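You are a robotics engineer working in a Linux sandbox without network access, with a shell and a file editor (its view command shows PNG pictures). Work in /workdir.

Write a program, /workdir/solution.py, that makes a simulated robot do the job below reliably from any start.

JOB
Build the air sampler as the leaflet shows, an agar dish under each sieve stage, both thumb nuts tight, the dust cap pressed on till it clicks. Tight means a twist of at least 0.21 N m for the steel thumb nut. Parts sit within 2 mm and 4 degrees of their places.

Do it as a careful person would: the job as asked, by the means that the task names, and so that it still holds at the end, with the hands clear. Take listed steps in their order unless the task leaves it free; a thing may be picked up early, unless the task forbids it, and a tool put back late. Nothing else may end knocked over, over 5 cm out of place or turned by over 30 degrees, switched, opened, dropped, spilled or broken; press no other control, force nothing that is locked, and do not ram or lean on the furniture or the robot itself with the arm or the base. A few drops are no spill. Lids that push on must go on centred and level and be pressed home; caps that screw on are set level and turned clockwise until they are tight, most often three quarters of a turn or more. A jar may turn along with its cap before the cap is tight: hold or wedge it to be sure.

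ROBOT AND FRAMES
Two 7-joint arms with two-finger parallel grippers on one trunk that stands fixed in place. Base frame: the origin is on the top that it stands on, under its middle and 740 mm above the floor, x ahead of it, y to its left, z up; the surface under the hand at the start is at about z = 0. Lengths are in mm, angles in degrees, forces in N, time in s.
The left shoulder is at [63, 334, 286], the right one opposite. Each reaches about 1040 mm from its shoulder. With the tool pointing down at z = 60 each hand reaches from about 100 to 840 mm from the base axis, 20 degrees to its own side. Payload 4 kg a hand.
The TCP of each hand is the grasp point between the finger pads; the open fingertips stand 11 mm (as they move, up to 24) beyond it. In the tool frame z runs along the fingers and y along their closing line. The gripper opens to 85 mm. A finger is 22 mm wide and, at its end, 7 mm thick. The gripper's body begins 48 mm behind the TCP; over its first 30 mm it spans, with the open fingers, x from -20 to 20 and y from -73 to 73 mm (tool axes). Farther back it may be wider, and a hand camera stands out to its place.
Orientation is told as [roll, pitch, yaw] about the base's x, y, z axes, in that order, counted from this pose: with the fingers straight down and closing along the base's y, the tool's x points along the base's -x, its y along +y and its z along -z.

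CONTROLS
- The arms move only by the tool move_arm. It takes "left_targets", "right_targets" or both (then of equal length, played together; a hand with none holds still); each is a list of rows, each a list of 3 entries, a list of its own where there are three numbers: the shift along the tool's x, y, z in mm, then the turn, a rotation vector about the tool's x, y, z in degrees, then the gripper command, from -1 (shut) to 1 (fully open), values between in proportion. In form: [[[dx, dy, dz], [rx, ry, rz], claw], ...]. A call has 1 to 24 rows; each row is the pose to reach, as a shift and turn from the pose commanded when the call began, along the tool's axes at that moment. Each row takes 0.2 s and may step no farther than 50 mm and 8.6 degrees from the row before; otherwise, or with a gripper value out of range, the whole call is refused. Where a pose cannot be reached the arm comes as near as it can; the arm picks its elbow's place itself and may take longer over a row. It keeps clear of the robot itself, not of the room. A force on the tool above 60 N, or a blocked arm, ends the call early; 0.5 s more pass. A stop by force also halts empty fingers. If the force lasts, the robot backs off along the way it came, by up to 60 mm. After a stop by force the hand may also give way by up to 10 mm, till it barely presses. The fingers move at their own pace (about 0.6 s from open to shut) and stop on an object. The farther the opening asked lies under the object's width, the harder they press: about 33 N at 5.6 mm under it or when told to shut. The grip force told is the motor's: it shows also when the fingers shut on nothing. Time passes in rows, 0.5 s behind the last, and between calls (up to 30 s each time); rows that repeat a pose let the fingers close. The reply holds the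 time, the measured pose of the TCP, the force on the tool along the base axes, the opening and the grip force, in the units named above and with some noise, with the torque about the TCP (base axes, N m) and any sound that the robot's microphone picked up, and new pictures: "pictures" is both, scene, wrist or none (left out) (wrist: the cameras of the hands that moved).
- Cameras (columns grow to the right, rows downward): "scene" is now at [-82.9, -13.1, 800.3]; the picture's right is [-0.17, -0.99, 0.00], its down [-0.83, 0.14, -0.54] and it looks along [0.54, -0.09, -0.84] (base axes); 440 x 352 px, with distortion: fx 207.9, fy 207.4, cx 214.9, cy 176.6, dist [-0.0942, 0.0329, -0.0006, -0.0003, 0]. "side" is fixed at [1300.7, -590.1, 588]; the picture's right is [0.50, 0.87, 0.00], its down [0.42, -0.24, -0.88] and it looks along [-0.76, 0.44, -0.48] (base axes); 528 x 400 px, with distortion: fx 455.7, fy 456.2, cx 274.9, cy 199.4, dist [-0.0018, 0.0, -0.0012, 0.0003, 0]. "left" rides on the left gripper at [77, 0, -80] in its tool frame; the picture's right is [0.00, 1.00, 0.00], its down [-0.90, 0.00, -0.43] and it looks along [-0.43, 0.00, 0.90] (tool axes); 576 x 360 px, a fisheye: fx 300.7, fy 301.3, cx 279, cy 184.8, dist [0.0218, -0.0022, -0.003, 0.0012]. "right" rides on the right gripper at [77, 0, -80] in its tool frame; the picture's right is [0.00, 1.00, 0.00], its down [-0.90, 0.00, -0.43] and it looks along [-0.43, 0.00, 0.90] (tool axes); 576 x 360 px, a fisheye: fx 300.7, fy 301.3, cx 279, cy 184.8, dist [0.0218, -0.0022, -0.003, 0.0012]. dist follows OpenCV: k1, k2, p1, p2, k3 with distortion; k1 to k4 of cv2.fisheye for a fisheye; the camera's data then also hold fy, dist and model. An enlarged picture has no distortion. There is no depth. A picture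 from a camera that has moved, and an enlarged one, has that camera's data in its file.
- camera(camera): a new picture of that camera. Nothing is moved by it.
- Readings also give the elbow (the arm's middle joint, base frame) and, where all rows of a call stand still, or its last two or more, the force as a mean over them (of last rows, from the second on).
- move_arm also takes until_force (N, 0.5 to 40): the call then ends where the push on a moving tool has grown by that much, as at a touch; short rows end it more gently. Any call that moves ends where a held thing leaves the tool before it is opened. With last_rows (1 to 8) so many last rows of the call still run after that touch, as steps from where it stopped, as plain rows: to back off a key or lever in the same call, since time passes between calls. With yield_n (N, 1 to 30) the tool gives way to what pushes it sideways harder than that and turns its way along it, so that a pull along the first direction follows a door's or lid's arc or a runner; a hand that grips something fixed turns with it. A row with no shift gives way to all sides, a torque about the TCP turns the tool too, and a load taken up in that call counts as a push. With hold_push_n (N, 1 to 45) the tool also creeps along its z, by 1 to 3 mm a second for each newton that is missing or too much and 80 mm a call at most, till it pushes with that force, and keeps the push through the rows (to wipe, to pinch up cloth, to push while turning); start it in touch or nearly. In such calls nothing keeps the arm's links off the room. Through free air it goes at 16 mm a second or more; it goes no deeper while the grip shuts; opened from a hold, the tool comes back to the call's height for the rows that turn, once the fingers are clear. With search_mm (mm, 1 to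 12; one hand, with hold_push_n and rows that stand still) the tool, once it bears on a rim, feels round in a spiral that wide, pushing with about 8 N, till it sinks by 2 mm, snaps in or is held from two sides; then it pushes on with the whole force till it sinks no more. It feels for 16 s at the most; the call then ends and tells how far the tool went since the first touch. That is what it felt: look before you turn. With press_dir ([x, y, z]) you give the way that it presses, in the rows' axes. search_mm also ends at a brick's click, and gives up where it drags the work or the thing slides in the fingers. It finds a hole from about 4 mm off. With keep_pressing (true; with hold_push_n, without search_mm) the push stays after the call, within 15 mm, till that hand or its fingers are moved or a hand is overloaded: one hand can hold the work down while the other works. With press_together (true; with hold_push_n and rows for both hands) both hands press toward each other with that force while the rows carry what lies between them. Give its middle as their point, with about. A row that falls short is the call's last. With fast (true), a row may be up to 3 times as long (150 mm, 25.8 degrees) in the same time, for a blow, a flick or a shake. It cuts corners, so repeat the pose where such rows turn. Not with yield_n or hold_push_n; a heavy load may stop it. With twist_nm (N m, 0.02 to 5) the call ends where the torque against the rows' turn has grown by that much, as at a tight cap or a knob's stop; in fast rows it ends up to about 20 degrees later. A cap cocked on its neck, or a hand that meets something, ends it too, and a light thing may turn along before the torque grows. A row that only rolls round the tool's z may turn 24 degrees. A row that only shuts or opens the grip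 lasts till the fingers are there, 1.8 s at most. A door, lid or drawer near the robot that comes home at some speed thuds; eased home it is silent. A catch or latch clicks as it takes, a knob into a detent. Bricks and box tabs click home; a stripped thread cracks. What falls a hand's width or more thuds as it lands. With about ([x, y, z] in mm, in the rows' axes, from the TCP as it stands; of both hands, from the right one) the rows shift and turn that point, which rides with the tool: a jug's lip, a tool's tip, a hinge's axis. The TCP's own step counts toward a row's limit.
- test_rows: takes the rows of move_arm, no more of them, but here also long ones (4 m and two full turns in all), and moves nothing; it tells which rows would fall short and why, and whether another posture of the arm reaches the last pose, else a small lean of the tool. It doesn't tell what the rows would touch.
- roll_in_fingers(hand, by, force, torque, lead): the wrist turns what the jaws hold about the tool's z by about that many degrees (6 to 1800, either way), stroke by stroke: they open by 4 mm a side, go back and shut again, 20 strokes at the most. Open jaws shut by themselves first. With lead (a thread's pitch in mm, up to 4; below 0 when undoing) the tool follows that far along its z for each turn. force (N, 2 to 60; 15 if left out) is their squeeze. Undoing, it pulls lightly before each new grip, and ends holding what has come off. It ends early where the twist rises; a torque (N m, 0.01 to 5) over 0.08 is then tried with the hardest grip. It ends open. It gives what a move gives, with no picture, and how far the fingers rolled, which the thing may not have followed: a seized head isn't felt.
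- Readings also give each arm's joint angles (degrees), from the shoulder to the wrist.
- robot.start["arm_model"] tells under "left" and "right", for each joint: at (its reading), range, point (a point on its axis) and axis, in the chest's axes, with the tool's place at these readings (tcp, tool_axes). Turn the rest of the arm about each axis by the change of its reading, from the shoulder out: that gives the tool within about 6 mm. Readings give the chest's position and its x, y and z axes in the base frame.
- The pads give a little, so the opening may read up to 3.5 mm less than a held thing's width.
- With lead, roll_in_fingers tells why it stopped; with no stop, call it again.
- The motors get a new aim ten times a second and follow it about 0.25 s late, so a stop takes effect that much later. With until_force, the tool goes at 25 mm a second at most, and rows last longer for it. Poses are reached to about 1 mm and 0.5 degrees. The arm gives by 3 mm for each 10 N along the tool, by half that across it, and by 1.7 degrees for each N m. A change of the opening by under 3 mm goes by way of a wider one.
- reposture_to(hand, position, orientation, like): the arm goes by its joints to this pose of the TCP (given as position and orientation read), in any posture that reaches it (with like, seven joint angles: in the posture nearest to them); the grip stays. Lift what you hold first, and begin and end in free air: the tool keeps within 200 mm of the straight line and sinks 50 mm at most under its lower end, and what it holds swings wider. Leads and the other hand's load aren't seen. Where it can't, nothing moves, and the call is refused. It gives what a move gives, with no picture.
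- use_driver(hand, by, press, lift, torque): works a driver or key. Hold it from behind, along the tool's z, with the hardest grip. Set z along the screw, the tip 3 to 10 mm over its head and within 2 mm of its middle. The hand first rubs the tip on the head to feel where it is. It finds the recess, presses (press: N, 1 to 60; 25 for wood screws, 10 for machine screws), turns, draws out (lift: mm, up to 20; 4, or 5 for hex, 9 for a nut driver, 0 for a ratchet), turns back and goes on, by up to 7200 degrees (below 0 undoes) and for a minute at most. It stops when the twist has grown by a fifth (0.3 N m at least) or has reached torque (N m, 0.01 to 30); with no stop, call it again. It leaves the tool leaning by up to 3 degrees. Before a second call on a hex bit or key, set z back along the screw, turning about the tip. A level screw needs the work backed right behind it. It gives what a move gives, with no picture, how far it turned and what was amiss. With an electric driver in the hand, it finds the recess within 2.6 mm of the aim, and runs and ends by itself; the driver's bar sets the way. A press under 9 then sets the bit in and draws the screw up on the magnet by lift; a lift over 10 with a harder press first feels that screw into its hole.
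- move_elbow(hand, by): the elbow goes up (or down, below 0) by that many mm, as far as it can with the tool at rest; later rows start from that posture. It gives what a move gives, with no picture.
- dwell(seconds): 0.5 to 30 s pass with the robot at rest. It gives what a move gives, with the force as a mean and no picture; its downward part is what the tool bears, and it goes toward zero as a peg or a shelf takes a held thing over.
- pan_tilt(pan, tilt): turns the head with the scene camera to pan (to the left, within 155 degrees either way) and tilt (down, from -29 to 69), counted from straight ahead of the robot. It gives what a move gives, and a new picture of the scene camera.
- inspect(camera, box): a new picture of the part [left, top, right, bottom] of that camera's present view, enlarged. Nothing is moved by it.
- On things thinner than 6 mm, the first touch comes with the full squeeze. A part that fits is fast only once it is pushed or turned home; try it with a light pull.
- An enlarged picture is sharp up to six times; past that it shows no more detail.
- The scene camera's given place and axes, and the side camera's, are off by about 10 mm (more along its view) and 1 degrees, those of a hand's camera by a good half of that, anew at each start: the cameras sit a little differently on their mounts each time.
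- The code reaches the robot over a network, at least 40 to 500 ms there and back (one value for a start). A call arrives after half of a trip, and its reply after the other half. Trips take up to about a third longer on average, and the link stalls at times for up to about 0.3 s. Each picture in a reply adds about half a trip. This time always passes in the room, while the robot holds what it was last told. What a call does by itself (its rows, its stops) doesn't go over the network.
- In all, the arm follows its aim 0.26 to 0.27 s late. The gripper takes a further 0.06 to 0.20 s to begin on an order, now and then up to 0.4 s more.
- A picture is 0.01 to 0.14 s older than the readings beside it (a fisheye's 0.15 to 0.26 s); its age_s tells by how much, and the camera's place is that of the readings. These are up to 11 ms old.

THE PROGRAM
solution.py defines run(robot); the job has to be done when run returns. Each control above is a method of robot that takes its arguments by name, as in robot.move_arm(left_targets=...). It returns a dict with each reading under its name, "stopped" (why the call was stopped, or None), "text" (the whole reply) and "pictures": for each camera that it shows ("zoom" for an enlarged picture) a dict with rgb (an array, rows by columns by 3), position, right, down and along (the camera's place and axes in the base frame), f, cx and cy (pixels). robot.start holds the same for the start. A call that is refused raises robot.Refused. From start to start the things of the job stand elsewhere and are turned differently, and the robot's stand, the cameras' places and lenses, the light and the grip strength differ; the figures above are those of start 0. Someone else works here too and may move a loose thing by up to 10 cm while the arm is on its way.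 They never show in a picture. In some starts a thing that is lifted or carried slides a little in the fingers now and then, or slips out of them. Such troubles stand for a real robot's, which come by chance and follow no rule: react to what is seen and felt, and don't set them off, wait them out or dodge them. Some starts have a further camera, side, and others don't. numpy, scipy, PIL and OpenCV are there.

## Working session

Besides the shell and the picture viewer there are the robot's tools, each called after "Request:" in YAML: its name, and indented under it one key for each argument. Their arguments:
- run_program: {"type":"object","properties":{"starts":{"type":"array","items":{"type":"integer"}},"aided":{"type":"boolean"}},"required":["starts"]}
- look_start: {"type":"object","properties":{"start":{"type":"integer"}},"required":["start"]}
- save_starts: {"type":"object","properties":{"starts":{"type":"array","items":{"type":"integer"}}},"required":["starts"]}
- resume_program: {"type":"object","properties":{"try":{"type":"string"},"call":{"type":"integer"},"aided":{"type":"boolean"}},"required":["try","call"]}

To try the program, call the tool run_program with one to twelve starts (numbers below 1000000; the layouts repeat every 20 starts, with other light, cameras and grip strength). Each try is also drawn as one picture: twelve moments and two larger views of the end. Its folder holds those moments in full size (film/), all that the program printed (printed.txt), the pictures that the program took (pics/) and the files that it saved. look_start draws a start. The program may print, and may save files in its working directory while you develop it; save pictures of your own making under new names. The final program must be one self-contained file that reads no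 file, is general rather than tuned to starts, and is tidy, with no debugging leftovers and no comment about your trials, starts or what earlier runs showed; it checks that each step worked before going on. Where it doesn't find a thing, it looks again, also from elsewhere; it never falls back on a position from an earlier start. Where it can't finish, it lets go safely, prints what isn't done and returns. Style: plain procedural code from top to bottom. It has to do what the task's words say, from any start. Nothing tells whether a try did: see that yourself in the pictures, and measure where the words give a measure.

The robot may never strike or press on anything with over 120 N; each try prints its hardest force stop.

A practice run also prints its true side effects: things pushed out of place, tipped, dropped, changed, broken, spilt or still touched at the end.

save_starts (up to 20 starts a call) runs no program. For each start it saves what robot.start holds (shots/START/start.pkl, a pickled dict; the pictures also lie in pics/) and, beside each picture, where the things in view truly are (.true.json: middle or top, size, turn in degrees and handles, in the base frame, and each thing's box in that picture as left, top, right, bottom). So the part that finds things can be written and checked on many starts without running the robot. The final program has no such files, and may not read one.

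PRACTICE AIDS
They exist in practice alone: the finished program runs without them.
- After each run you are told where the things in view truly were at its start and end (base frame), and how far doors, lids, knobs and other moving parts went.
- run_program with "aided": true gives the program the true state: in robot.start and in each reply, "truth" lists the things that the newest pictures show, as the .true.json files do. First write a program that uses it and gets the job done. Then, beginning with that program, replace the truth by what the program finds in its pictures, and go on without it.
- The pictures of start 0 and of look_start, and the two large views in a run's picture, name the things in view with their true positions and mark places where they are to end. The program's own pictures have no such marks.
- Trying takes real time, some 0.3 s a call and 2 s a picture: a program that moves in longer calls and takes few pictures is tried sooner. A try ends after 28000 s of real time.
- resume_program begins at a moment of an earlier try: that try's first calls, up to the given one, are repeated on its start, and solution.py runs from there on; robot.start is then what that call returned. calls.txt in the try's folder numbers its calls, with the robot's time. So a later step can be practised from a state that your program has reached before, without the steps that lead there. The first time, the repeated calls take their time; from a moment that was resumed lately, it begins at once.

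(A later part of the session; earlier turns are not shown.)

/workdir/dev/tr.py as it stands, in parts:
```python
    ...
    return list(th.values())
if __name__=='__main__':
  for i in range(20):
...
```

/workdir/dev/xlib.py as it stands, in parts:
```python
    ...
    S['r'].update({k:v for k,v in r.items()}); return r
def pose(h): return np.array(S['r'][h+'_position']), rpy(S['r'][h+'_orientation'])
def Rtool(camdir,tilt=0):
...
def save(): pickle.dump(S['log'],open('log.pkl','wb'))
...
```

```bash
cd /workdir; head -22 runs/004_start0/printed.txt | cut -c1-200; cat > dev/grip.py <<'E'
import pickle,cv2,numpy as np
L=pickle.load(open('runs/004_start0/log.pkl','rb'))
print([ (i,l['tag']) for i,l in enumerate(L)])
def rect(l,plane,lo,hi,zlo,zhi,s):
    p,R=l['pose']; k=l['pic']
    a,z=np.meshgrid(np.arange(lo,hi,1/s),np.arange(zlo,zhi,1/s))
    P=p+a[...,None]*R[:,plane]+z[...,None]*R[:,2]-k['position']
    d=P@k['along']; u=k['cx']+k['f']*(P@k['right'])/d; v=k['cy']+k['f']*(P@k['down'])/d
    im=cv2.remap(k['rgb'][:,:,::-1],u.astype('f'),v.astype('f'),cv2.INTER_CUBIC)
    im=(255*(im/255.)**0.55).astype('u1')
    for x in range(int(np.ceil(lo/20))*20,hi,20):
        cv2.line(im,(int((x-lo)*s),0),(int((x-lo)*s),im.shape[0]),(0,200,255) if x else (0,0,255),1); cv2.putText(im,str(x),(int((x-lo)*s)+1,12),0,0.35,(255,0,0))
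    for y in range(int(np.ceil(zlo/20))*20,zhi,20):
        cv2.line(im,(0,int((y-zlo)*s)),(im.shape[1],int((y-zlo)*s)),(0,200,255) if y else (0,0,255),1); cv2.putText(im,str(y),(0,int((y-zlo)*s)-1),0,0.35,(255,0,0))
    return im
G=[l for l in L if l['tag'].startswith('grip')]
ims=[rect(G[0],1,-110,110,-230,40,2.4),rect(G[1],0,-110,110,-230,40,2.4),rect(G[2],0,-110,110,-230,40,2.4)]
cv2.imwrite('dev/a.png',np.hstack(ims))
E
python3 dev/grip.py
```

```text
 right 6.2 [499.7, -329.0, 381.3] [0.1, 0.5, 179.8] F [-0.5, 0.0, -0.5] T [-0.03, -0.02, -0.02] w 85.4 0.1 q [147.9, -20.3, 135.3, 73.9, 14.3, 90.9, -10.6]
-14.036243467926479 right 10.8 [619.3, -418.9, 228.8] [0.0, -0.3, 166.2] F [-0.1, 0.5, -0.7] T [0.01, 0.0, 0.02] w 85.4 0.0 q [151.1, -42.4, 143.6, 66.4, 24.0, 78.6, -18.5]
75.96375653207352 right 17.8 [619.7, -420.7, 230.5] [0.3, -0.1, -103.9] F [0.2, 0.2, -0.6] T [-0.02, -0.01, -0.01] w 85.4 0.1 q [142.8, -48.5, 121.4, 67.3, 40.2, 83.8, 61.0]
-104.03624346792648 right 27.3 [620.5, -420.2, 230.9] [-0.2, 0.0, 75.9] F [0.1, -1.2, -0.1] T [-0.01, -0.01, 0.03] w 85.4 0.0 q [151.2, -42.0, 144.2, 66.5, 23.6, 78.2, -108.5]
-14.036243467926479 right 33.6 [619.7, -419.6, 229.5] [0.0, 0.0, 165.8] F [0.5, -0.2, 0.7] T [0.02, 0.02, 0.04] w 55.1 0.1 q [143.4, -48.2, 123.0, 67.0, 39.1, 83.5, -28.7]
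-14.036243467926479 right 38.9 [620.4, -420.1, 229.7] [0.0, 0.0, 166.3] F [-0.8, 0.3, 1.1] T [0.0, -0.01, 0.01] w 36.0 0.1 q [143.4, -48.3, 122.8, 66.8, 39.2, 83.7, -28.2]
-14.036243467926479 right 44.4 [620.2, -421.0, 229.7] [0.0, 0.0, 165.8] F [0.2, -0.1, 0.1] T [0.0, -0.01, 0.0] w 25.1 0.0 q [143.3, -48.3, 122.9, 66.8, 39.1, 83.6, -28.5]
-14.036243467926479 right 49.7 [619.4, -419.5, 230.4] [0.0, 0.0, 165.8] F [-0.1, 0.4, 0.3] T [0.0, 0.02, 0.03] w 0.1 24.4 q [143.4, -48.1, 122.8, 67.0, 39.0, 83.6, -28.7]
0 right 54.2 [620.0, -183.3, 271.5] [0.0, -0.1, -180.0] F [-0.4, 0.4, -0.5] T [0.0, -0.02, -0.03] w 85.0 0.0 q [169.7, -48.2, 121.9, 57.8, 39.2, 91.3, -35.6]
90 right 58.6 [539.2, -103.4, 269.3] [0.3, -0.1, -89.8] F [-0.3, 0.1, 0.4] T [0.02, -0.02, 0.02] w 85.0 0.1 q [169.9, -50.8, 101.0, 71.9, 50.0, 93.1, 31.2]
-90 right 66.9 [540.6, -256.7, 269.3] [-0.2, -0.2, 90.0] F [0.3, -0.2, -0.6] T [0.06, 0.0, 0.02] w 85.0 0.0 q [159.8, -30.4, 136.9, 81.3, 20.8, 76.1, -113.8]
-150 right 70.5 [472.9, -219.7, 269.1] [-0.3, 0.1, 29.9] F [-0.4, 0.0, 0.2] T [-0.02, -0.01, -0.03] w 85.0 0.0 q [165.2, -21.0, 142.4, 92.6, 13.7, 71.0, -175.5]
-90 right 74.4 [523.2, -164.6, 277.3] [-2.4, 19.2, 75.8] F [-0.1, -0.3, 0.2] T [0.03, 0.01, -0.05] w 85.0 0.2 q [175.3, -58.0, 92.4, 68.9, 65.4, 117.5, -167.8]
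90 right 82.2 [540.0, -212.7, 280.8] [0.0, 25.0, -90.3] F [-0.3, -0.1, -0.6] T [0.0, 0.0, -0.05] w 85.0 0.0 q [143.6, -75.9, 59.2, 84.9, 62.9, 99.7, 28.7]
90 right 85.7 [537.8, -364.0, 161.7] [-0.5, 70.0, -90.5] F [0.8, -0.9, -0.6] T [-0.01, 0.03, 0.03] w 85.0 0.0 q [119.4, -113.2, 55.1, 78.5, 52.2, 96.3, 64.5]
45 right 91.7 [514.5, -201.4, 303.6] [0.2, 25.1, -134.8] F [0.7, 0.3, -0.6] T [0.02, -0.04, 0.0] w 85.0 0.1 q [126.1, -39.7, 83.1, 103.6, 42.3, 59.0, -5.8]
135 right 97.0 [432.7, -73.7, 273.1] [2.2, -12.5, -51.9] F [0.3, 0.3, 0.2] T [-0.01, -0.01, 0.03] w 85.0 0.1 q [175.5, -45.7, 92.6, 91.0, 55.9, 95.0, 44.1]
dish right 105.2 [691.9, -386.8, 165.3] [0.1, 24.6, -179.8] F [-0.6, 0.3, 0.0] T [-0.02, 0.02, 0.02] w 85.0 0.0 q [140.0, -47.8, 123.8, 90.0, 57.6, 44.3, -34.4]
dish right 111.1 [664.8, -498.2, 101.9] [0.1, 64.7, -120.2] F [0.6, 0.4, -0.7] T [-0.02, -0.01, 0.0] w 85.0 0.1 q [110.8, -104.5, 75.1, 67.1, 49.4, 71.2, 71.7]
dish right 116.8 [645.7, -420.3, 139.4] [-0.3, 45.1, -160.1] F [0.1, 0.4, -0.2] T [-0.02, 0.0, -0.02] w 85.0 0.1 q [121.8, -46.4, 132.0, 113.1, 58.3, -0.9, -8.1]
cap right 121.3 [699.9, -277.6, 164.6] [0.2, 24.9, -179.9] F [0.9, -0.3, 0.2] T [-0.02, -0.01, 0.02] w 85.0 0.2 q [158.1, -43.7, 136.0, 88.5, 52.2, 41.3, -42.4]
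cap right 127.2 [675.8, -387.5, 107.6] [0.6, 65.2, -119.6] F [-0.2, -0.2, 0.0] T [0.0, -0.02, 0.0] w 85.0 0.1 q [113.1, -103.0, 82.0, 82.7, 50.7, 54.1, 61.6]
[(0, 'grip-14_1'), (1, 'tips1'), (2, 'fingers1'), (3, 'grip76_1'), (4, 'grip-104_1'), (5, 'grip-14_0.3'), (6, 'tips0.3'), (7, 'fingers0.3'), (8, 'grip-14_-0.15'), (9, 'tips-0.15'), (10, 'fingers-0.15'), (11, 'grip-14_-0.4'), (12, 'tips-0.4'), (13, 'fingers-0.4'), (14, 'grip-14_-1'), (15, 'tips-1'), (16, 'fingers-1'), (17, 'ring0_0'), (18, 'base0_0'), (19, 'red0_0'), (20, 'cone0_0'), (21, 'ring90_0'), (22, 'base90_0'), (23, 'red90_0'), (24, 'cone90_0'), (25, 'ring-90_0'), (26, 'base-90_0'), (27, 'red-90_0'), (28, 'cone-90_0'), (29, 'ring-150_0'), (30, 'base-150_0'), (31, 'red-150_0'), (32, 'cone-150_0'), (33, 'ring-90_25'), (34, 'base-90_25'), (35, 'red-90_25'), (36, 'cone-90_25'), (37, 'ring90_25'), (38, 'base90_25'), (39, 'red90_25'), (40, 'cone90_25'), (41, 'ring90_70'), (42, 'base90_70'), (43, 'red90_70'), (44, 'cone90_70'), (45, 'ring45_25'), (46, 'base45_25'), (47, 'red45_25'), (48, 'cone45_25'), (49, 'ring135_-15'), (50, 'base135_-15'), (51, 'red135_-15'), (52, 'cone135_-15'), (53, 'dish0_25'), (54, 'dish0_65'), (55, 'dish20_45'), (56, 'cap0_25'), (57, 'cap0_65'), (58, 'cap20_45'), (59, 'nut0_25'), (60, 'nut0_65'), (61, 'nut20_45'), (62, 'yoke20_25'), (63, 'yoke40_45')]
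```

View /workdir/dev/a.png

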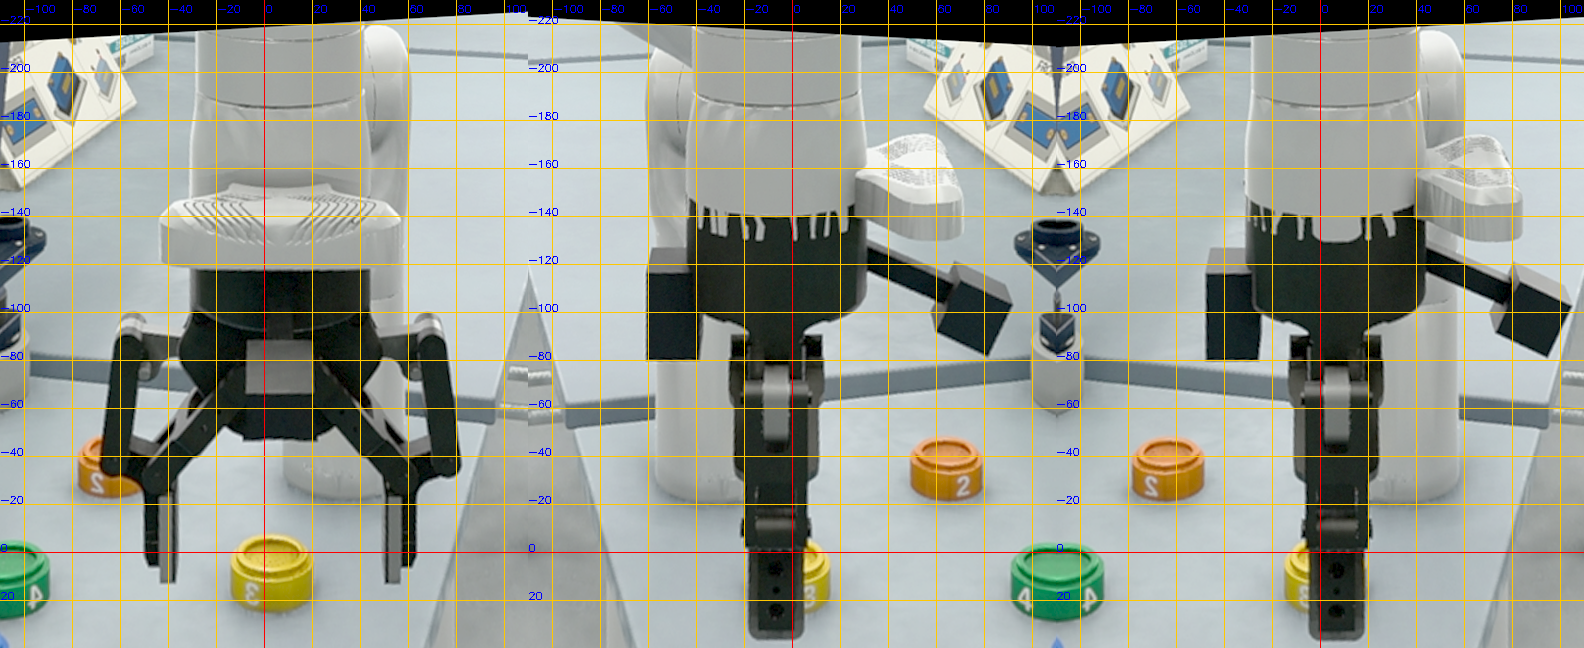

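```bash
cd /workdir; cat > dev/lm.py <<'E'
import sys,pickle,cv2,numpy as np
# lm.py run cols cellw idx...
import glob
L=pickle.load(open(glob.glob(f'/workdir/runs/{sys.argv[1]}*/log.pkl')[0],'rb')); cols,cw=int(sys.argv[2]),int(sys.argv[3])
ims=[]
for i in sys.argv[4:]:
    l=L[int(i)]; im=np.ascontiguousarray(l['pic']['rgb'][:,:,::-1]); im=cv2.resize(im,(cw,int(cw*im.shape[0]/im.shape[1])),interpolation=cv2.INTER_AREA)
    cv2.putText(im,f"{i} {l['tag']}",(3,14),0,0.45,(0,0,255),1); ims.append(im)
rows=[ims[i:i+cols] for i in range(0,len(ims),cols)]
H=[max(i.shape[0] for i in r) for r in rows]
M=np.zeros((sum(H),cw*cols,3),np.uint8); y=0
for r,h in zip(rows,H):
    for k,im in enumerate(r): M[y:y+im.shape[0],k*cw:(k+1)*cw]=im
    y+=h
cv2.imwrite('/workdir/dev/a.png',M)
E
python3 dev/lm.py 004 4 400 41 42 43 44 53 54 56 57 59 60 62 18
```

```text
(no output)
```

View /workdir/dev/a.png

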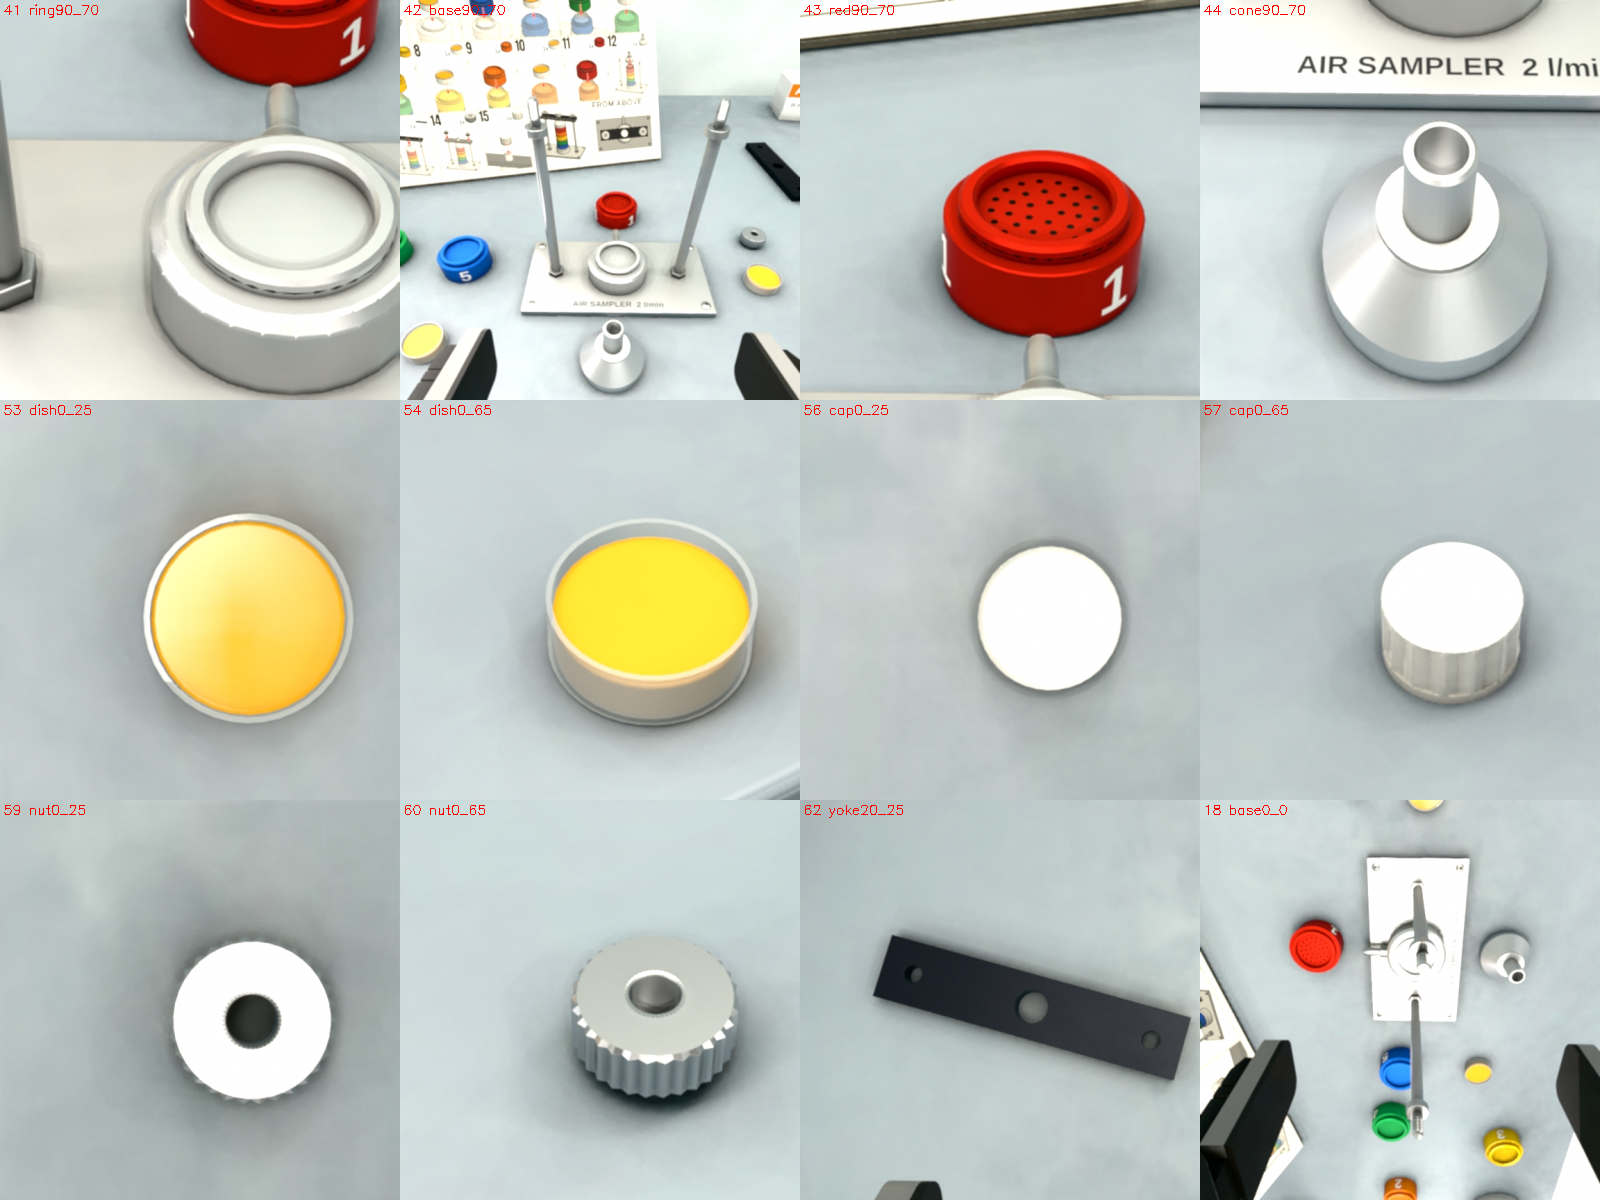

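```bash
cd /workdir; cat > dev/meas.py <<'E'
import pickle,cv2,numpy as np
from scipy.spatial.transform import Rotation as Rot
from scipy.optimize import least_squares
from scipy.ndimage import map_coordinates, gaussian_filter
L=pickle.load(open('/workdir/runs/004_start0/log.pkl','rb'))
def cam(k,he):
    R=np.array([k['right'],k['down'],k['along']]).T
    U,_,V=np.linalg.svd(R); R=U@V
    return k['position']+R@he[:3], R@Rot.from_rotvec(he[3:6],degrees=True).as_matrix()
def proj(k,he,P):
    c,R=cam(k,he); v=(P-c)@R
    return np.stack([k['cx']+k['f']*v[...,0]/v[...,2],k['cy']+k['f']*v[...,1]/v[...,2]],-1)
A=np.linspace(0,2*np.pi,72,endpoint=False); U=np.stack([np.cos(A),np.sin(A),0*A],1)
def circ(c,r,z): return np.array([c[0],c[1],z])+r*U
def normals(u):
    t=np.roll(u,-1,0)-np.roll(u,1,0); n=np.stack([t[:,1],-t[:,0]],1); n/=np.linalg.norm(n,axis=1)[:,None]
    return n*np.sign(((u-u.mean(0))*n).sum())
def gray(k): 
    if 'g' not in k: k['g']=gaussian_filter(k['rgb'].astype(float).mean(2),0.8)
    return k['g']
def samp(g,u): return map_coordinates(g,[u[...,1],u[...,0]],order=1,mode='nearest')
def coarse(k,he,cs):
    g=gray(k); gx,gy=cv2.Sobel(g,-1,1,0),cv2.Sobel(g,-1,0,1)
    best=None; d=np.arange(-160,161,2.); D=np.stack(np.meshgrid(d,d),-1); sc=0
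    for P,pol in cs:
        u=proj(k,he,P); n=normals(u)
        for a,b in zip(u[::2],n[::2]):
            q=D+a; s=(samp(gx,q)*b[0]+samp(gy,q)*b[1])*pol; sc=sc+np.tanh(s/30)
    i=np.unravel_index(sc.argmax(),sc.shape); return D[i]
def edges(k,u,pol,w):
    n=normals(u); t=np.arange(-w,w+.01,.25); pr=samp(gray(k),u[:,None]+t[None,:,None]*n[:,None])
    d=np.gradient(pr,axis=1)*pol; i=d.argmax(1); ok=(i>0)&(i<len(t)-1)&(d.max(1)>0.6)
    H,W=k['g'].shape; ok&=(u[:,0]>5)&(u[:,0]<W-5)&(u[:,1]>5)&(u[:,1]<H-5)
    return u+t[i][:,None]*n,n,ok
if __name__=='__main__':
    # radial profile of the near-vertical view of things, scale from truth heights
    he=np.zeros(6)
    views=[l for l in L if l['tag'].startswith(('red','cone'))]
    x=np.r_[he,552,-79,26,22.0,19.5, 542,-282,56,7.5,6, 36,13]
    def model(x,l):
        if l['tag'].startswith('red'): return [(circ(x[6:8],x[9],x[8]),-1),(circ(x[6:8],x[10],x[8]),1)]
        return [(circ(x[11:13],x[14],x[13]),-1),(circ(x[11:13],x[15],x[13]),1),(circ(x[11:13],x[17],x[16]),-1)]
    sh=[coarse(l['pic'],he,model(x,l)[:2]) for l in views]
    print(np.array(sh).T)
    def res0(y):
        z=x.copy(); z[:9]=y[:9]; z[11:14]=y[9:12]
        return np.concatenate([(proj(l['pic'],z[:6],model(z,l)[0][0]).mean(0)-proj(l['pic'],he,model(x,l)[0][0]).mean(0)-s) for l,s in zip(views,sh)])
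    r=least_squares(res0,np.r_[x[:9],x[11:14]],loss='cauchy',f_scale=3); print(r.x.round(2),r.fun.round(0))
    x[:9]=r.x[:9]; x[11:14]=r.x[9:12]
    for w in (8,6,4,3,3):
        E=[[edges(l['pic'],proj(l['pic'],x[:6],P),pol,w) for P,pol in model(x,l)] for l in views]
        def res(y,split=False):
            o=[np.concatenate([((proj(l['pic'],y[:6],P)-e)*n).sum(1)[ok] for (P,_),(e,n,ok) in zip(model(y,l),ee)]) for l,ee in zip(views,E)]
            return o if split else np.concatenate(o)
        r=least_squares(res,x,loss='cauchy',f_scale=1); x=r.x; print(x.round(2),np.median(abs(r.fun)))
    print([(l['tag'],round(float(np.median(abs(o))),2) if len(o) else None) for l,o in zip(views,res(x,True))])
    np.save('/workdir/dev/x004.npy',x)
E
python3 dev/meas.py
```

```text
[[48. 74. 62. 48. 46. 62. 54. 44. 46. 62. 66. 52. 60. 58. 56. 64. 70. 40.]
 [12. 32. 12. 32. 18.  6. 32. 10. 32.  6. 14. 40. 22. 36.  8. 36. 20. 22.]]
[-6.7100e+00 -2.4400e+00  2.4500e+00  1.7000e-01 -4.1000e-01 -1.2200e+00
  5.5156e+02 -7.7870e+01  2.4970e+01  5.4320e+02 -2.8362e+02  5.5790e+01] [ 1. -4.  1. -2.  3. -1. -0.  1. -3.  6. -1.  1.  2. -1.  3.  0.  1. -2.
 -1. -1. -0.  0.  1. -0. -3. -1. -1.  1. -0.  2. -1.  2.  0.  1. -1.  1.]
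[-7.0000e+00 -2.5200e+00  3.4200e+00  1.4000e-01 -3.5000e-01 -1.2000e+00
  5.5134e+02 -7.8170e+01  2.5480e+01  2.2280e+01  1.9180e+01  5.4318e+02
 -2.8332e+02  5.6060e+01  7.2300e+00  5.8900e+00  3.1230e+01  1.3950e+01] 0.8026620015661521
[-7.1600e+00 -2.5100e+00  3.9800e+00  1.5000e-01 -3.2000e-01 -1.1800e+00
  5.5133e+02 -7.8330e+01  2.5550e+01  2.2240e+01  1.9160e+01  5.4315e+02
 -2.8316e+02  5.6050e+01  7.1900e+00  5.8800e+00  2.9920e+01  1.4180e+01] 0.6531295304586558
[-7.2000e+00 -2.4600e+00  3.8900e+00  1.5000e-01 -3.1000e-01 -1.1700e+00
  5.5136e+02 -7.8300e+01  2.5740e+01  2.2220e+01  1.9190e+01  5.4314e+02
 -2.8319e+02  5.6050e+01  7.2000e+00  5.8800e+00  2.9790e+01  1.4190e+01] 0.5519601514316423
[-7.2700e+00 -2.5200e+00  3.6000e+00  1.5000e-01 -3.0000e-01 -1.1500e+00
  5.5138e+02 -7.8220e+01  2.5800e+01  2.2230e+01  1.9220e+01  5.4311e+02
 -2.8328e+02  5.6090e+01  7.2000e+00  5.8900e+00  2.9800e+01  1.4200e+01] 0.5193850222330456
[-7.2700e+00 -2.5100e+00  3.6700e+00  1.5000e-01 -3.0000e-01 -1.1500e+00
  5.5137e+02 -7.8240e+01  2.5820e+01  2.2230e+01  1.9220e+01  5.4311e+02
 -2.8326e+02  5.6080e+01  7.2000e+00  5.8800e+00  2.9800e+01  1.4200e+01] 0.5089652770746702
[('red0_0', 0.97), ('cone0_0', 0.5), ('red90_0', 0.26), ('cone90_0', 0.75), ('red-90_0', 0.51), ('cone-90_0', 0.24), ('red-150_0', 0.53), ('cone-150_0', 1.02), ('red-90_25', 0.27), ('cone-90_25', 0.25), ('red90_25', 0.8), ('cone90_25', 0.25), ('red90_70', 1.44), ('cone90_70', 0.26), ('red45_25', 1.77), ('cone45_25', 1.5), ('red135_-15', 1.52), ('cone135_-15', 1.24)]
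```

```bash
cd /workdir; cat > dev/meas2.py <<'E'
import sys; sys.path.insert(0,'/workdir/dev')
from meas import *
np.set_printoptions(suppress=True,linewidth=200)
def proj2(k,he,P):
    c,R=cam(k,he); v=(P-c)@R; xy=v[...,:2]/v[...,2:]
    r2=(xy**2).sum(-1,keepdims=True)
    xy=xy*(1+he[6]/100+np.array([1,-1])*he[7]/100+he[8]/100*r2)
    return np.array([k['cx'],k['cy']])+k['f']*xy
if __name__=='__main__':
  x0=np.load('/workdir/dev/x004.npy')
  views=[l for l in L if l['tag'].startswith(('red','cone','ring'))]
  def model(x,l):
    if l['tag'].startswith('red'): return [(circ(x[9:11],x[12],x[11]),-1),(circ(x[9:11],x[13],x[11]),1)]
    if l['tag'].startswith('ring'): return [(circ(x[21:23],x[24],x[23]),-1),(circ(x[21:23],x[25],x[23]),1)]
    return [(circ(x[14:16],x[17],x[16]),-1),(circ(x[14:16],x[18],x[16]),1),(circ(x[14:16],x[20],x[19]),-1)]
  x=np.r_[x0[:6],0,0,0,x0[6:],544,-180,29,22.2,19.2]
  rings=[l for l in views if l['tag'].startswith('ring')]
  sh=[coarse(l['pic'],x[:6],model(x,l)) for l in rings]; print(np.array(sh).T)
  def r0(y):
    z=x.copy(); z[21:24]=y
    return np.concatenate([(proj(l['pic'],z[:6],model(z,l)[0][0]).mean(0)-proj(l['pic'],x[:6],model(x,l)[0][0]).mean(0)-s) for l,s in zip(rings,sh)])
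  r=least_squares(r0,x[21:24],loss='cauchy',f_scale=3); x[21:24]=r.x; print(r.x,r.fun.round())
  for free in ([],[6],[6,7,8]):
    idx=[i for i in range(len(x)) if i not in (6,7,8) or i in free]
    for w in (5,4,3):
        E=[[edges(l['pic'],proj2(l['pic'],x,P),pol,w) for P,pol in model(x,l)] for l in views]
        def res(v,split=False):
            y=x.copy(); y[idx]=v
            o=[np.concatenate([((proj2(l['pic'],y,P)-e)*n).sum(1)[ok] for (P,_),(e,n,ok) in zip(model(y,l),ee)]) for l,ee in zip(views,E)]
            return o if split else np.concatenate(o)
        r=least_squares(res,x[idx],loss='cauchy',f_scale=1); x[idx]=r.x
    print(x.round(2),np.median(abs(r.fun)))
    print([(round(float(np.median(abs(o))),1)) for l,o in zip(views,res(x[idx],True))])
  np.save('/workdir/dev/x004b.npy',x)
  print([(l['tag'],l['r']['time_s'],l['pic']['age_s']) for l in views[:6]])
  for l in views[::3]:
    k=l['pic']; p,R=l['pose']; print(l['tag'],(R.T@(k['position']-p)).round(2),(R.T@k['along']).round(4),(R.T@k['right']).round(4))
E
python3 dev/meas2.py
```

```text
[[ 32.  34. -34. -48. -44.  38.  40.  50.   6.]
 [-16.  46. -24.  30. -26.  34.   4.   0.  50.]]
[ 549.7433853  -185.60124346   34.00889939] [ 4. -2.  1. -1. -1.  6.  0. -5. -1.  3. -2.  2. -0. -0. -3.  0. -1.  2.]
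[  -7.15   -2.5     5.49    0.14   -0.32   -1.14    0.      0.      0.    551.34  -78.78   25.85   22.11   19.11  543.06 -282.72   55.94    7.16    5.86   29.81   14.12  549.77 -185.5    34.72
   22.14   19.09] 0.6210282360873295
[0.6, 0.9, 0.5, 0.6, 0.3, 0.7, 1.7, 0.7, 0.2, 1.6, 0.7, 1.2, 0.4, 0.3, 0.3, 1.2, 0.8, 0.3, 1.9, 1.3, 0.4, 1.3, 1.9, 1.4, 0.9, 1.7, 1.2]
[  -7.13   -2.45    6.48    0.15   -0.33   -1.15   -0.82    0.      0.    551.38  -78.32   26.16   22.21   19.2   543.1  -283.16   56.23    7.18    5.88   30.09   14.18  549.89 -185.44   35.23
   22.22   19.16] 0.6008469891549657
[0.5, 0.6, 0.2, 1.0, 0.5, 0.5, 1.4, 0.5, 0.3, 0.8, 0.5, 1.2, 0.8, 0.4, 0.3, 0.6, 0.7, 0.3, 1.3, 1.7, 0.3, 1.2, 1.8, 1.3, 1.5, 2.1, 1.1]
[  -7.08   -2.32    6.91    0.17   -0.34   -1.2    -0.95    0.06   -0.24  551.32  -78.28   26.24   22.22   19.21  543.17 -283.19   56.24    7.18    5.88   30.07   14.19  549.9  -185.43   35.3
   22.21   19.15] 0.5562102892460117
[0.5, 0.5, 0.3, 1.0, 0.6, 0.4, 1.3, 0.5, 0.3, 0.7, 0.6, 0.9, 0.8, 0.4, 0.3, 0.5, 0.6, 0.6, 1.2, 1.6, 0.3, 1.2, 1.7, 1.2, 1.6, 1.9, 0.9]
[('ring0_0', 54.2, 0.179), ('red0_0', 54.2, 0.166), ('cone0_0', 54.2, 0.166), ('ring90_0', 58.6, 0.195), ('red90_0', 58.6, 0.169), ('cone90_0', 58.6, 0.179)]
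ring0_0 [ 76.66   0.9  -79.73] [-0.4302 -0.0019  0.9028] [-0.0012  1.      0.0015]
ring90_0 [ 75.86   0.18 -79.83] [-0.4284 -0.0019  0.9037] [-0.004   1.      0.0002]
ring-90_0 [ 77.92   0.22 -79.67] [-0.43    0.0004  0.9028] [-0.0011  1.     -0.001 ]
ring-150_0 [ 76.91  -0.92 -79.86] [-0.4309  0.0029  0.9023] [ 0.0013  1.     -0.0025]
ring-90_25 [ 77.46  -0.38 -79.39] [-0.4306  0.0006  0.9025] [-0.0001  1.     -0.0007]
ring90_25 [ 76.11  -0.38 -79.92] [-0.4296 -0.0001  0.9031] [0.0013 1.     0.0007]
ring90_70 [ 76.52   0.53 -80.1 ] [-0.4281 -0.0003  0.9037] [-0.0012  1.     -0.0002]
ring45_25 [ 76.7    0.9  -80.57] [-0.432  -0.0001  0.9018] [-0.0029  1.     -0.0013]
ring135_-15 [ 76.39  -0.22 -79.48] [-0.4292 -0.0014  0.9033] [-0.0022  1.0001  0.0006]
```

```bash
cd /workdir; cat > dev/meas3.py <<'E'
import sys; sys.path.insert(0,'/workdir/dev')
from meas2 import *
x=np.load('/workdir/dev/x004b.npy')
def plane(l,o,ea,eb,ar,br,s,step=10,gam=1):
    a,b=np.meshgrid(np.arange(ar[0],ar[1],1/s),np.arange(br[1],br[0],-1/s))
    u=proj2(l['pic'],x,np.array(o)+a[...,None]*np.array(ea)+b[...,None]*np.array(eb)).astype('f')
    im=cv2.remap(np.ascontiguousarray(l['pic']['rgb'][:,:,::-1]),u[...,0],u[...,1],cv2.INTER_CUBIC)
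    im=(255*(im/255.)**gam).astype('u1'); ov=im.copy()
    for v in range(int(np.ceil(ar[0]/step))*step,ar[1],step):
        X=int((v-ar[0])*s); cv2.line(ov,(X,0),(X,im.shape[0]),(255,0,255),1); cv2.putText(im,str(v),(X+1,10),0,0.33,(255,0,0)) if v%(2*step)==0 or s>6 else 0
    for v in range(int(np.ceil(br[0]/step))*step,br[1],step):
        Y=int((br[1]-v)*s); cv2.line(ov,(0,Y),(im.shape[1],Y),(255,0,255),1); cv2.putText(im,str(v),(0,Y-1),0,0.33,(255,0,0)) if v%(2*step)==0 or s>6 else 0
    return cv2.addWeighted(im,.7,ov,.3,0)
T={l['tag']:l for l in L}
if __name__=='__main__':
    B=x[21:23]
    a=plane(T['base90_25'],[*B,8],[1,0,0],[0,1,0],(-110,110),(-75,75),3.4,gam=2)
    b=plane(T['base90_70'],[*B,0],[1,0,0],[0,0,1],(-110,110),(-10,230),3.4,gam=1.5)
    a=np.vstack([a,np.zeros((b.shape[0]-a.shape[0],a.shape[1],3),'u1')])
    cv2.imwrite('/workdir/dev/a.png',np.hstack([a,b]))
E
python3 dev/meas3.py
```

```text
(no output)
```

View /workdir/dev/a.png

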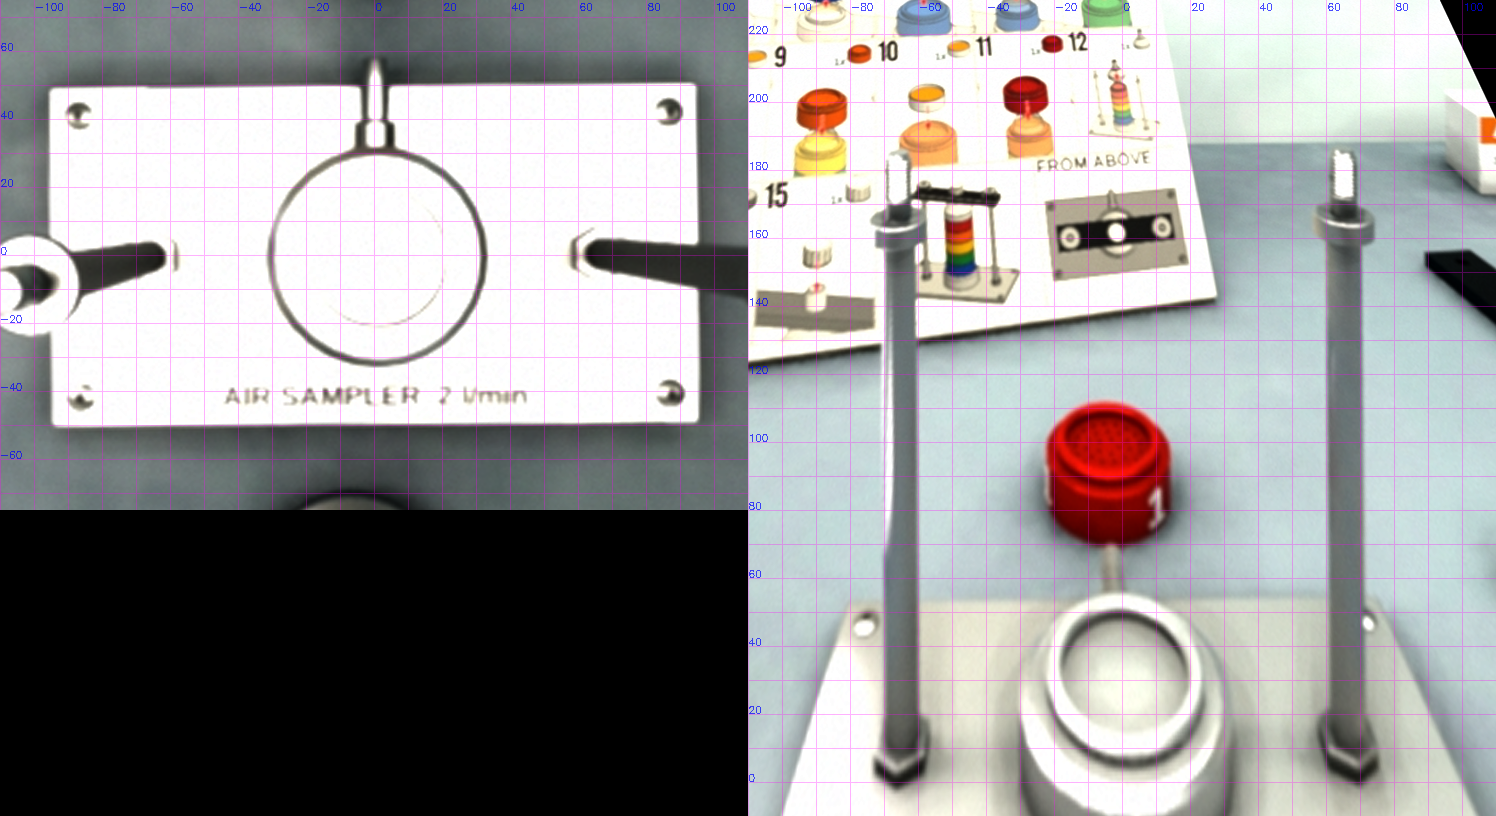

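```bash
cd /workdir; cat > dev/meas4.py <<'E'
import sys; sys.path.insert(0,'/workdir/dev')
from meas3 import *
def locate(l,c,r,z,pol=-1):
    k=l['pic']; he=x[:6]; s=coarse(k,he,[(circ(c,r,z),pol)]); u=proj(k,he,circ(c,r,z)).mean(0)+s
    c=least_squares(lambda c:proj2(k,x,circ(c,r,z)).mean(0)-u,c).x
    for w in (6,3):
        e,n,ok=edges(k,proj2(k,x,circ(c,r,z)),pol,w)
        v=least_squares(lambda v:((proj2(k,x,circ(v,v[2],z))-e)*n).sum(1)[ok],[*c,r],loss='cauchy').x; c,r=v[:2],v[2]
    print(l['tag'],c.round(2),round(r,2)); return c
def prof(l,c,name,zs):
    "for a known radius read heights off the near and far generators"
    k=l['pic']; cp,_=cam(k,x); d=np.r_[np.array(c)-cp[:2],0]; d/=np.linalg.norm(d)
    out=[]
    for r,z0,z1 in zs:
        z=np.arange(z0,z1,.05); P=np.array([*c,0])+r*d+z[:,None]*[0,0,1]
        g=np.gradient(samp(gray(k),proj2(k,x,P))); g=gaussian_filter(g,2)
        pk=[(round(float(z[i]),1),round(float(g[i]*20))) for i in range(1,len(z)-1) if abs(g[i])>abs(g[i-1]) and abs(g[i])>abs(g[i+1]) and abs(g[i])>.25]
        print(name,'r',r,pk)
def radial(l,c,z,name,r1):
    k=l['pic']; cp,_=cam(k,x); d=np.r_[np.array(c)-cp[:2],0]; d/=np.linalg.norm(d); e=np.array([-d[1],d[0],0])
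    r=np.arange(0,r1,.05)
    g=sum(samp(gray(k),proj2(k,x,np.array([*c,z])+s*r[:,None]*e)) for s in(1,-1))/2; g=gaussian_filter(np.gradient(g),2)
    print(name,'z',z,[(round(float(r[i]),1),round(float(g[i]*20))) for i in range(1,len(r)-1) if abs(g[i])>abs(g[i-1]) and abs(g[i])>abs(g[i+1]) and abs(g[i])>.25])
c=locate(T['red90_70'],x[9:11],22.2,26); prof(T['red90_70'],c,'red',[(-27,-3,27),(18.5,15,28),(-23,15,28)]); radial(T['red90_70'],c,26,'red',30); radial(T['red90_70'],c,21,'red',30)
c=locate(T['red90_25'],x[9:11],22.2,26); radial(T['red90_25'],c,26,'red',30)
c=locate(T['ring90_70'],x[21:23],22.2,35); prof(T['ring90_70'],c,'ring',[(-32,0,35),(18.5,24,37),(-23,24,37)]);
c=locate(T['ring90_25'],x[21:23],22.2,35); radial(T['ring90_25'],c,35,'ring',36)
c=locate(T['cone90_70'],x[14:16],7.2,56); prof(T['cone90_70'],c,'cone',[(-27,-3,27),(-8,25,58),(-14,20,35)]);radial(T['cone90_70'],c,45,'cone',15);radial(T['cone90_70'],c,8,'cone',30)
c=locate(T['cone90_25'],x[14:16],7.2,56); radial(T['cone90_25'],c,56,'cone',12)
for t in ('dish0_25','dish0_65'):
    c=locate(T[t],[728,-389],17.5,13); radial(T[t],c,13,'dish',20)
prof(T[t],c,'dish',[(-17.5,-3,15),(16.3,5,15)])
for t in ('cap0_25','cap0_65'):
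    c=locate(T[t],[736,-277],11,16); radial(T[t],c,16,'cap',20)
prof(T[t],c,'cap',[(-11.5,-3,18)])
for t in ('nut0_25','nut0_65'):
    c=locate(T[t],[848,-316],4.2,15,1); radial(T[t],c,15,'nut',20)
prof(T[t],c,'nut',[(-13.5,-3,18)])
a=np.radians(-85); ea=[np.cos(a),np.sin(a),0]; eb=[-np.sin(a),np.cos(a),0]
cv2.imwrite('/workdir/dev/a.png',np.vstack([plane(T['yoke20_25'],[811,42,10],ea,eb,(-90,90),(-25,25),7,gam=.5,step=5),np.hstack([plane(T[f'tips{c}'],T[f'tips{c}']['pose'][0],T[f'tips{c}']['pose'][1][:,1],[0,0,1],(-60,80),(-35,35),3,step=5) for c in (1,.3,-.15)])]))
E
python3 dev/meas4.py
```

```text
red90_70 [552.14 -79.93] 22.37
red r -27 [(-1.5, -6), (-0.3, -9), (0.6, -5), (1.6, 11), (2.6, -135), (22.0, 77), (23.0, -52), (24.4, -6), (25.7, -37), (26.7, 9)]
red r 18.5 [(16.1, -76), (17.2, 62), (19.5, -13), (20.2, 5), (22.6, -36), (24.4, 10), (26.6, 83)]
red r -23 [(18.9, 76), (19.9, -51), (21.3, -6), (22.6, -37), (23.6, 8), (24.9, 13), (26.5, 80)]
red z 26 [(1.1, -39), (2.9, 36), (7.8, -43), (9.0, 25), (9.7, 36), (11.8, -36), (13.5, 25), (15.7, -10), (16.7, -13), (17.6, 6), (18.7, 38), (19.7, 20), (21.6, -6), (22.6, -25), (23.4, 5), (24.2, 9), (25.4, 74), (26.6, 73)]
red z 21 [(2.5, -40), (4.2, 41), (8.2, -15), (9.7, 13), (13.8, -32), (15.4, 19), (17.3, 20), (21.0, -16), (21.8, -15), (23.0, -7), (23.8, 16), (24.6, 11), (25.7, 6), (26.5, 79), (27.6, 72), (28.7, 7)]
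red90_25 [551.46 -78.25] 22.27
red z 26 [(4.0, -56), (5.1, 48), (16.2, -11), (16.9, -13), (18.0, -77), (19.2, 115), (22.2, -112), (23.0, 73), (25.1, 8), (26.2, -58), (26.8, 83), (27.6, 13), (28.8, 17)]
ring90_70 [ 550.59 -184.72] 22.13
ring r -32 [(8.8, -73), (10.0, 38), (27.6, 18), (28.7, 92)]
ring r 18.5 [(24.4, -6), (25.2, -8), (27.2, -10), (29.7, -77), (30.9, 50), (33.7, 112), (36.0, -25)]
ring r -23 [(25.0, -38), (27.0, -10), (29.6, -103), (30.6, 49), (31.3, -42), (32.0, 93), (33.7, 94)]
ring90_25 [ 549.95 -185.3 ] 22.25
ring z 35 [(18.1, -269), (19.2, 256), (22.2, -258), (23.0, 253), (27.2, -149), (27.9, -92), (30.3, 248)]
cone90_70 [ 543.15 -283.05] 7.2
cone r -27 [(-2.1, -20), (-1.6, -19), (0.8, 27), (11.4, 26)]
cone r -8 [(29.8, -115), (31.2, 34), (55.0, 66), (57.3, 24)]
cone r -14 [(24.5, -6), (27.7, -45), (29.3, 106)]
cone z 45 [(4.5, -19), (5.9, -70), (8.0, 114), (10.6, -83)]
cone z 8 [(10.0, -109), (10.9, 49), (13.2, 5), (15.4, -5), (27.0, -51), (27.9, -24), (28.7, 15), (29.6, 17)]
cone90_25 [ 543.14 -283.37] 7.2
cone z 56 [(1.2, -6), (1.7, -7), (3.7, -22), (5.2, -96), (5.9, 265), (7.2, -89), (7.9, 86), (10.4, -116)]
dish0_25 [ 728.13 -389.53] 17.66
dish z 13 [(14.9, -6), (15.7, -80), (16.6, 99), (17.7, -133), (18.2, 14), (18.9, 11), (19.4, 6)]
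dish0_65 [ 728.48 -389.69] 17.73
dish z 13 [(15.4, -16), (15.9, 20), (16.7, 90), (17.7, -77)]
dish r -17.5 [(-0.5, -53), (0.4, 74), (1.0, -32), (2.0, 61), (10.7, 38), (11.7, -15), (12.6, 52), (14.0, -71)]
dish r 16.3 [(8.8, -7), (9.5, 41), (10.0, -24), (13.4, 59), (14.5, -41)]
cap0_25 [ 736.1  -277.72] 11.94
cap z 16 [(12.0, -271), (12.6, 44), (13.5, 38), (14.9, 8), (19.8, 6)]
cap0_65 [ 729.8  -287.72] 11.17
cap z 16 [(5.2, -86), (6.2, 18), (7.2, -11), (8.7, 14), (9.2, -15), (9.8, -23), (10.2, 12), (10.8, 19), (11.2, -136), (12.3, 37), (13.8, 10), (14.3, 8), (14.8, 10), (15.9, 5), (16.4, 10), (17.9, 7)]
cap r -11.5 [(10.8, -9), (12.4, -10), (12.8, -10), (13.6, -15), (14.7, -30), (16.3, 45)]
nut0_25 [ 848.3  -316.86] 4.58
nut z 15 [(2.4, -8), (3.4, -9), (4.7, 249), (13.2, -319), (15.0, 21), (16.2, 11), (17.4, 6), (17.6, 5), (18.2, 8), (19.6, 8)]
nut0_65 [ 847.5 -317.6] 4.29
nut z 15 [(0.5, 10), (1.0, 7), (2.8, -27), (3.2, 7), (3.8, -51), (4.4, 194), (13.0, -108), (13.7, 43), (14.6, 11), (15.2, 13), (16.0, 6)]
nut r -13.5 [(-2.4, -15), (-0.5, -21), (1.0, -31), (1.9, -28), (2.8, -20), (4.8, 124), (13.9, 217), (16.0, -81)]
```

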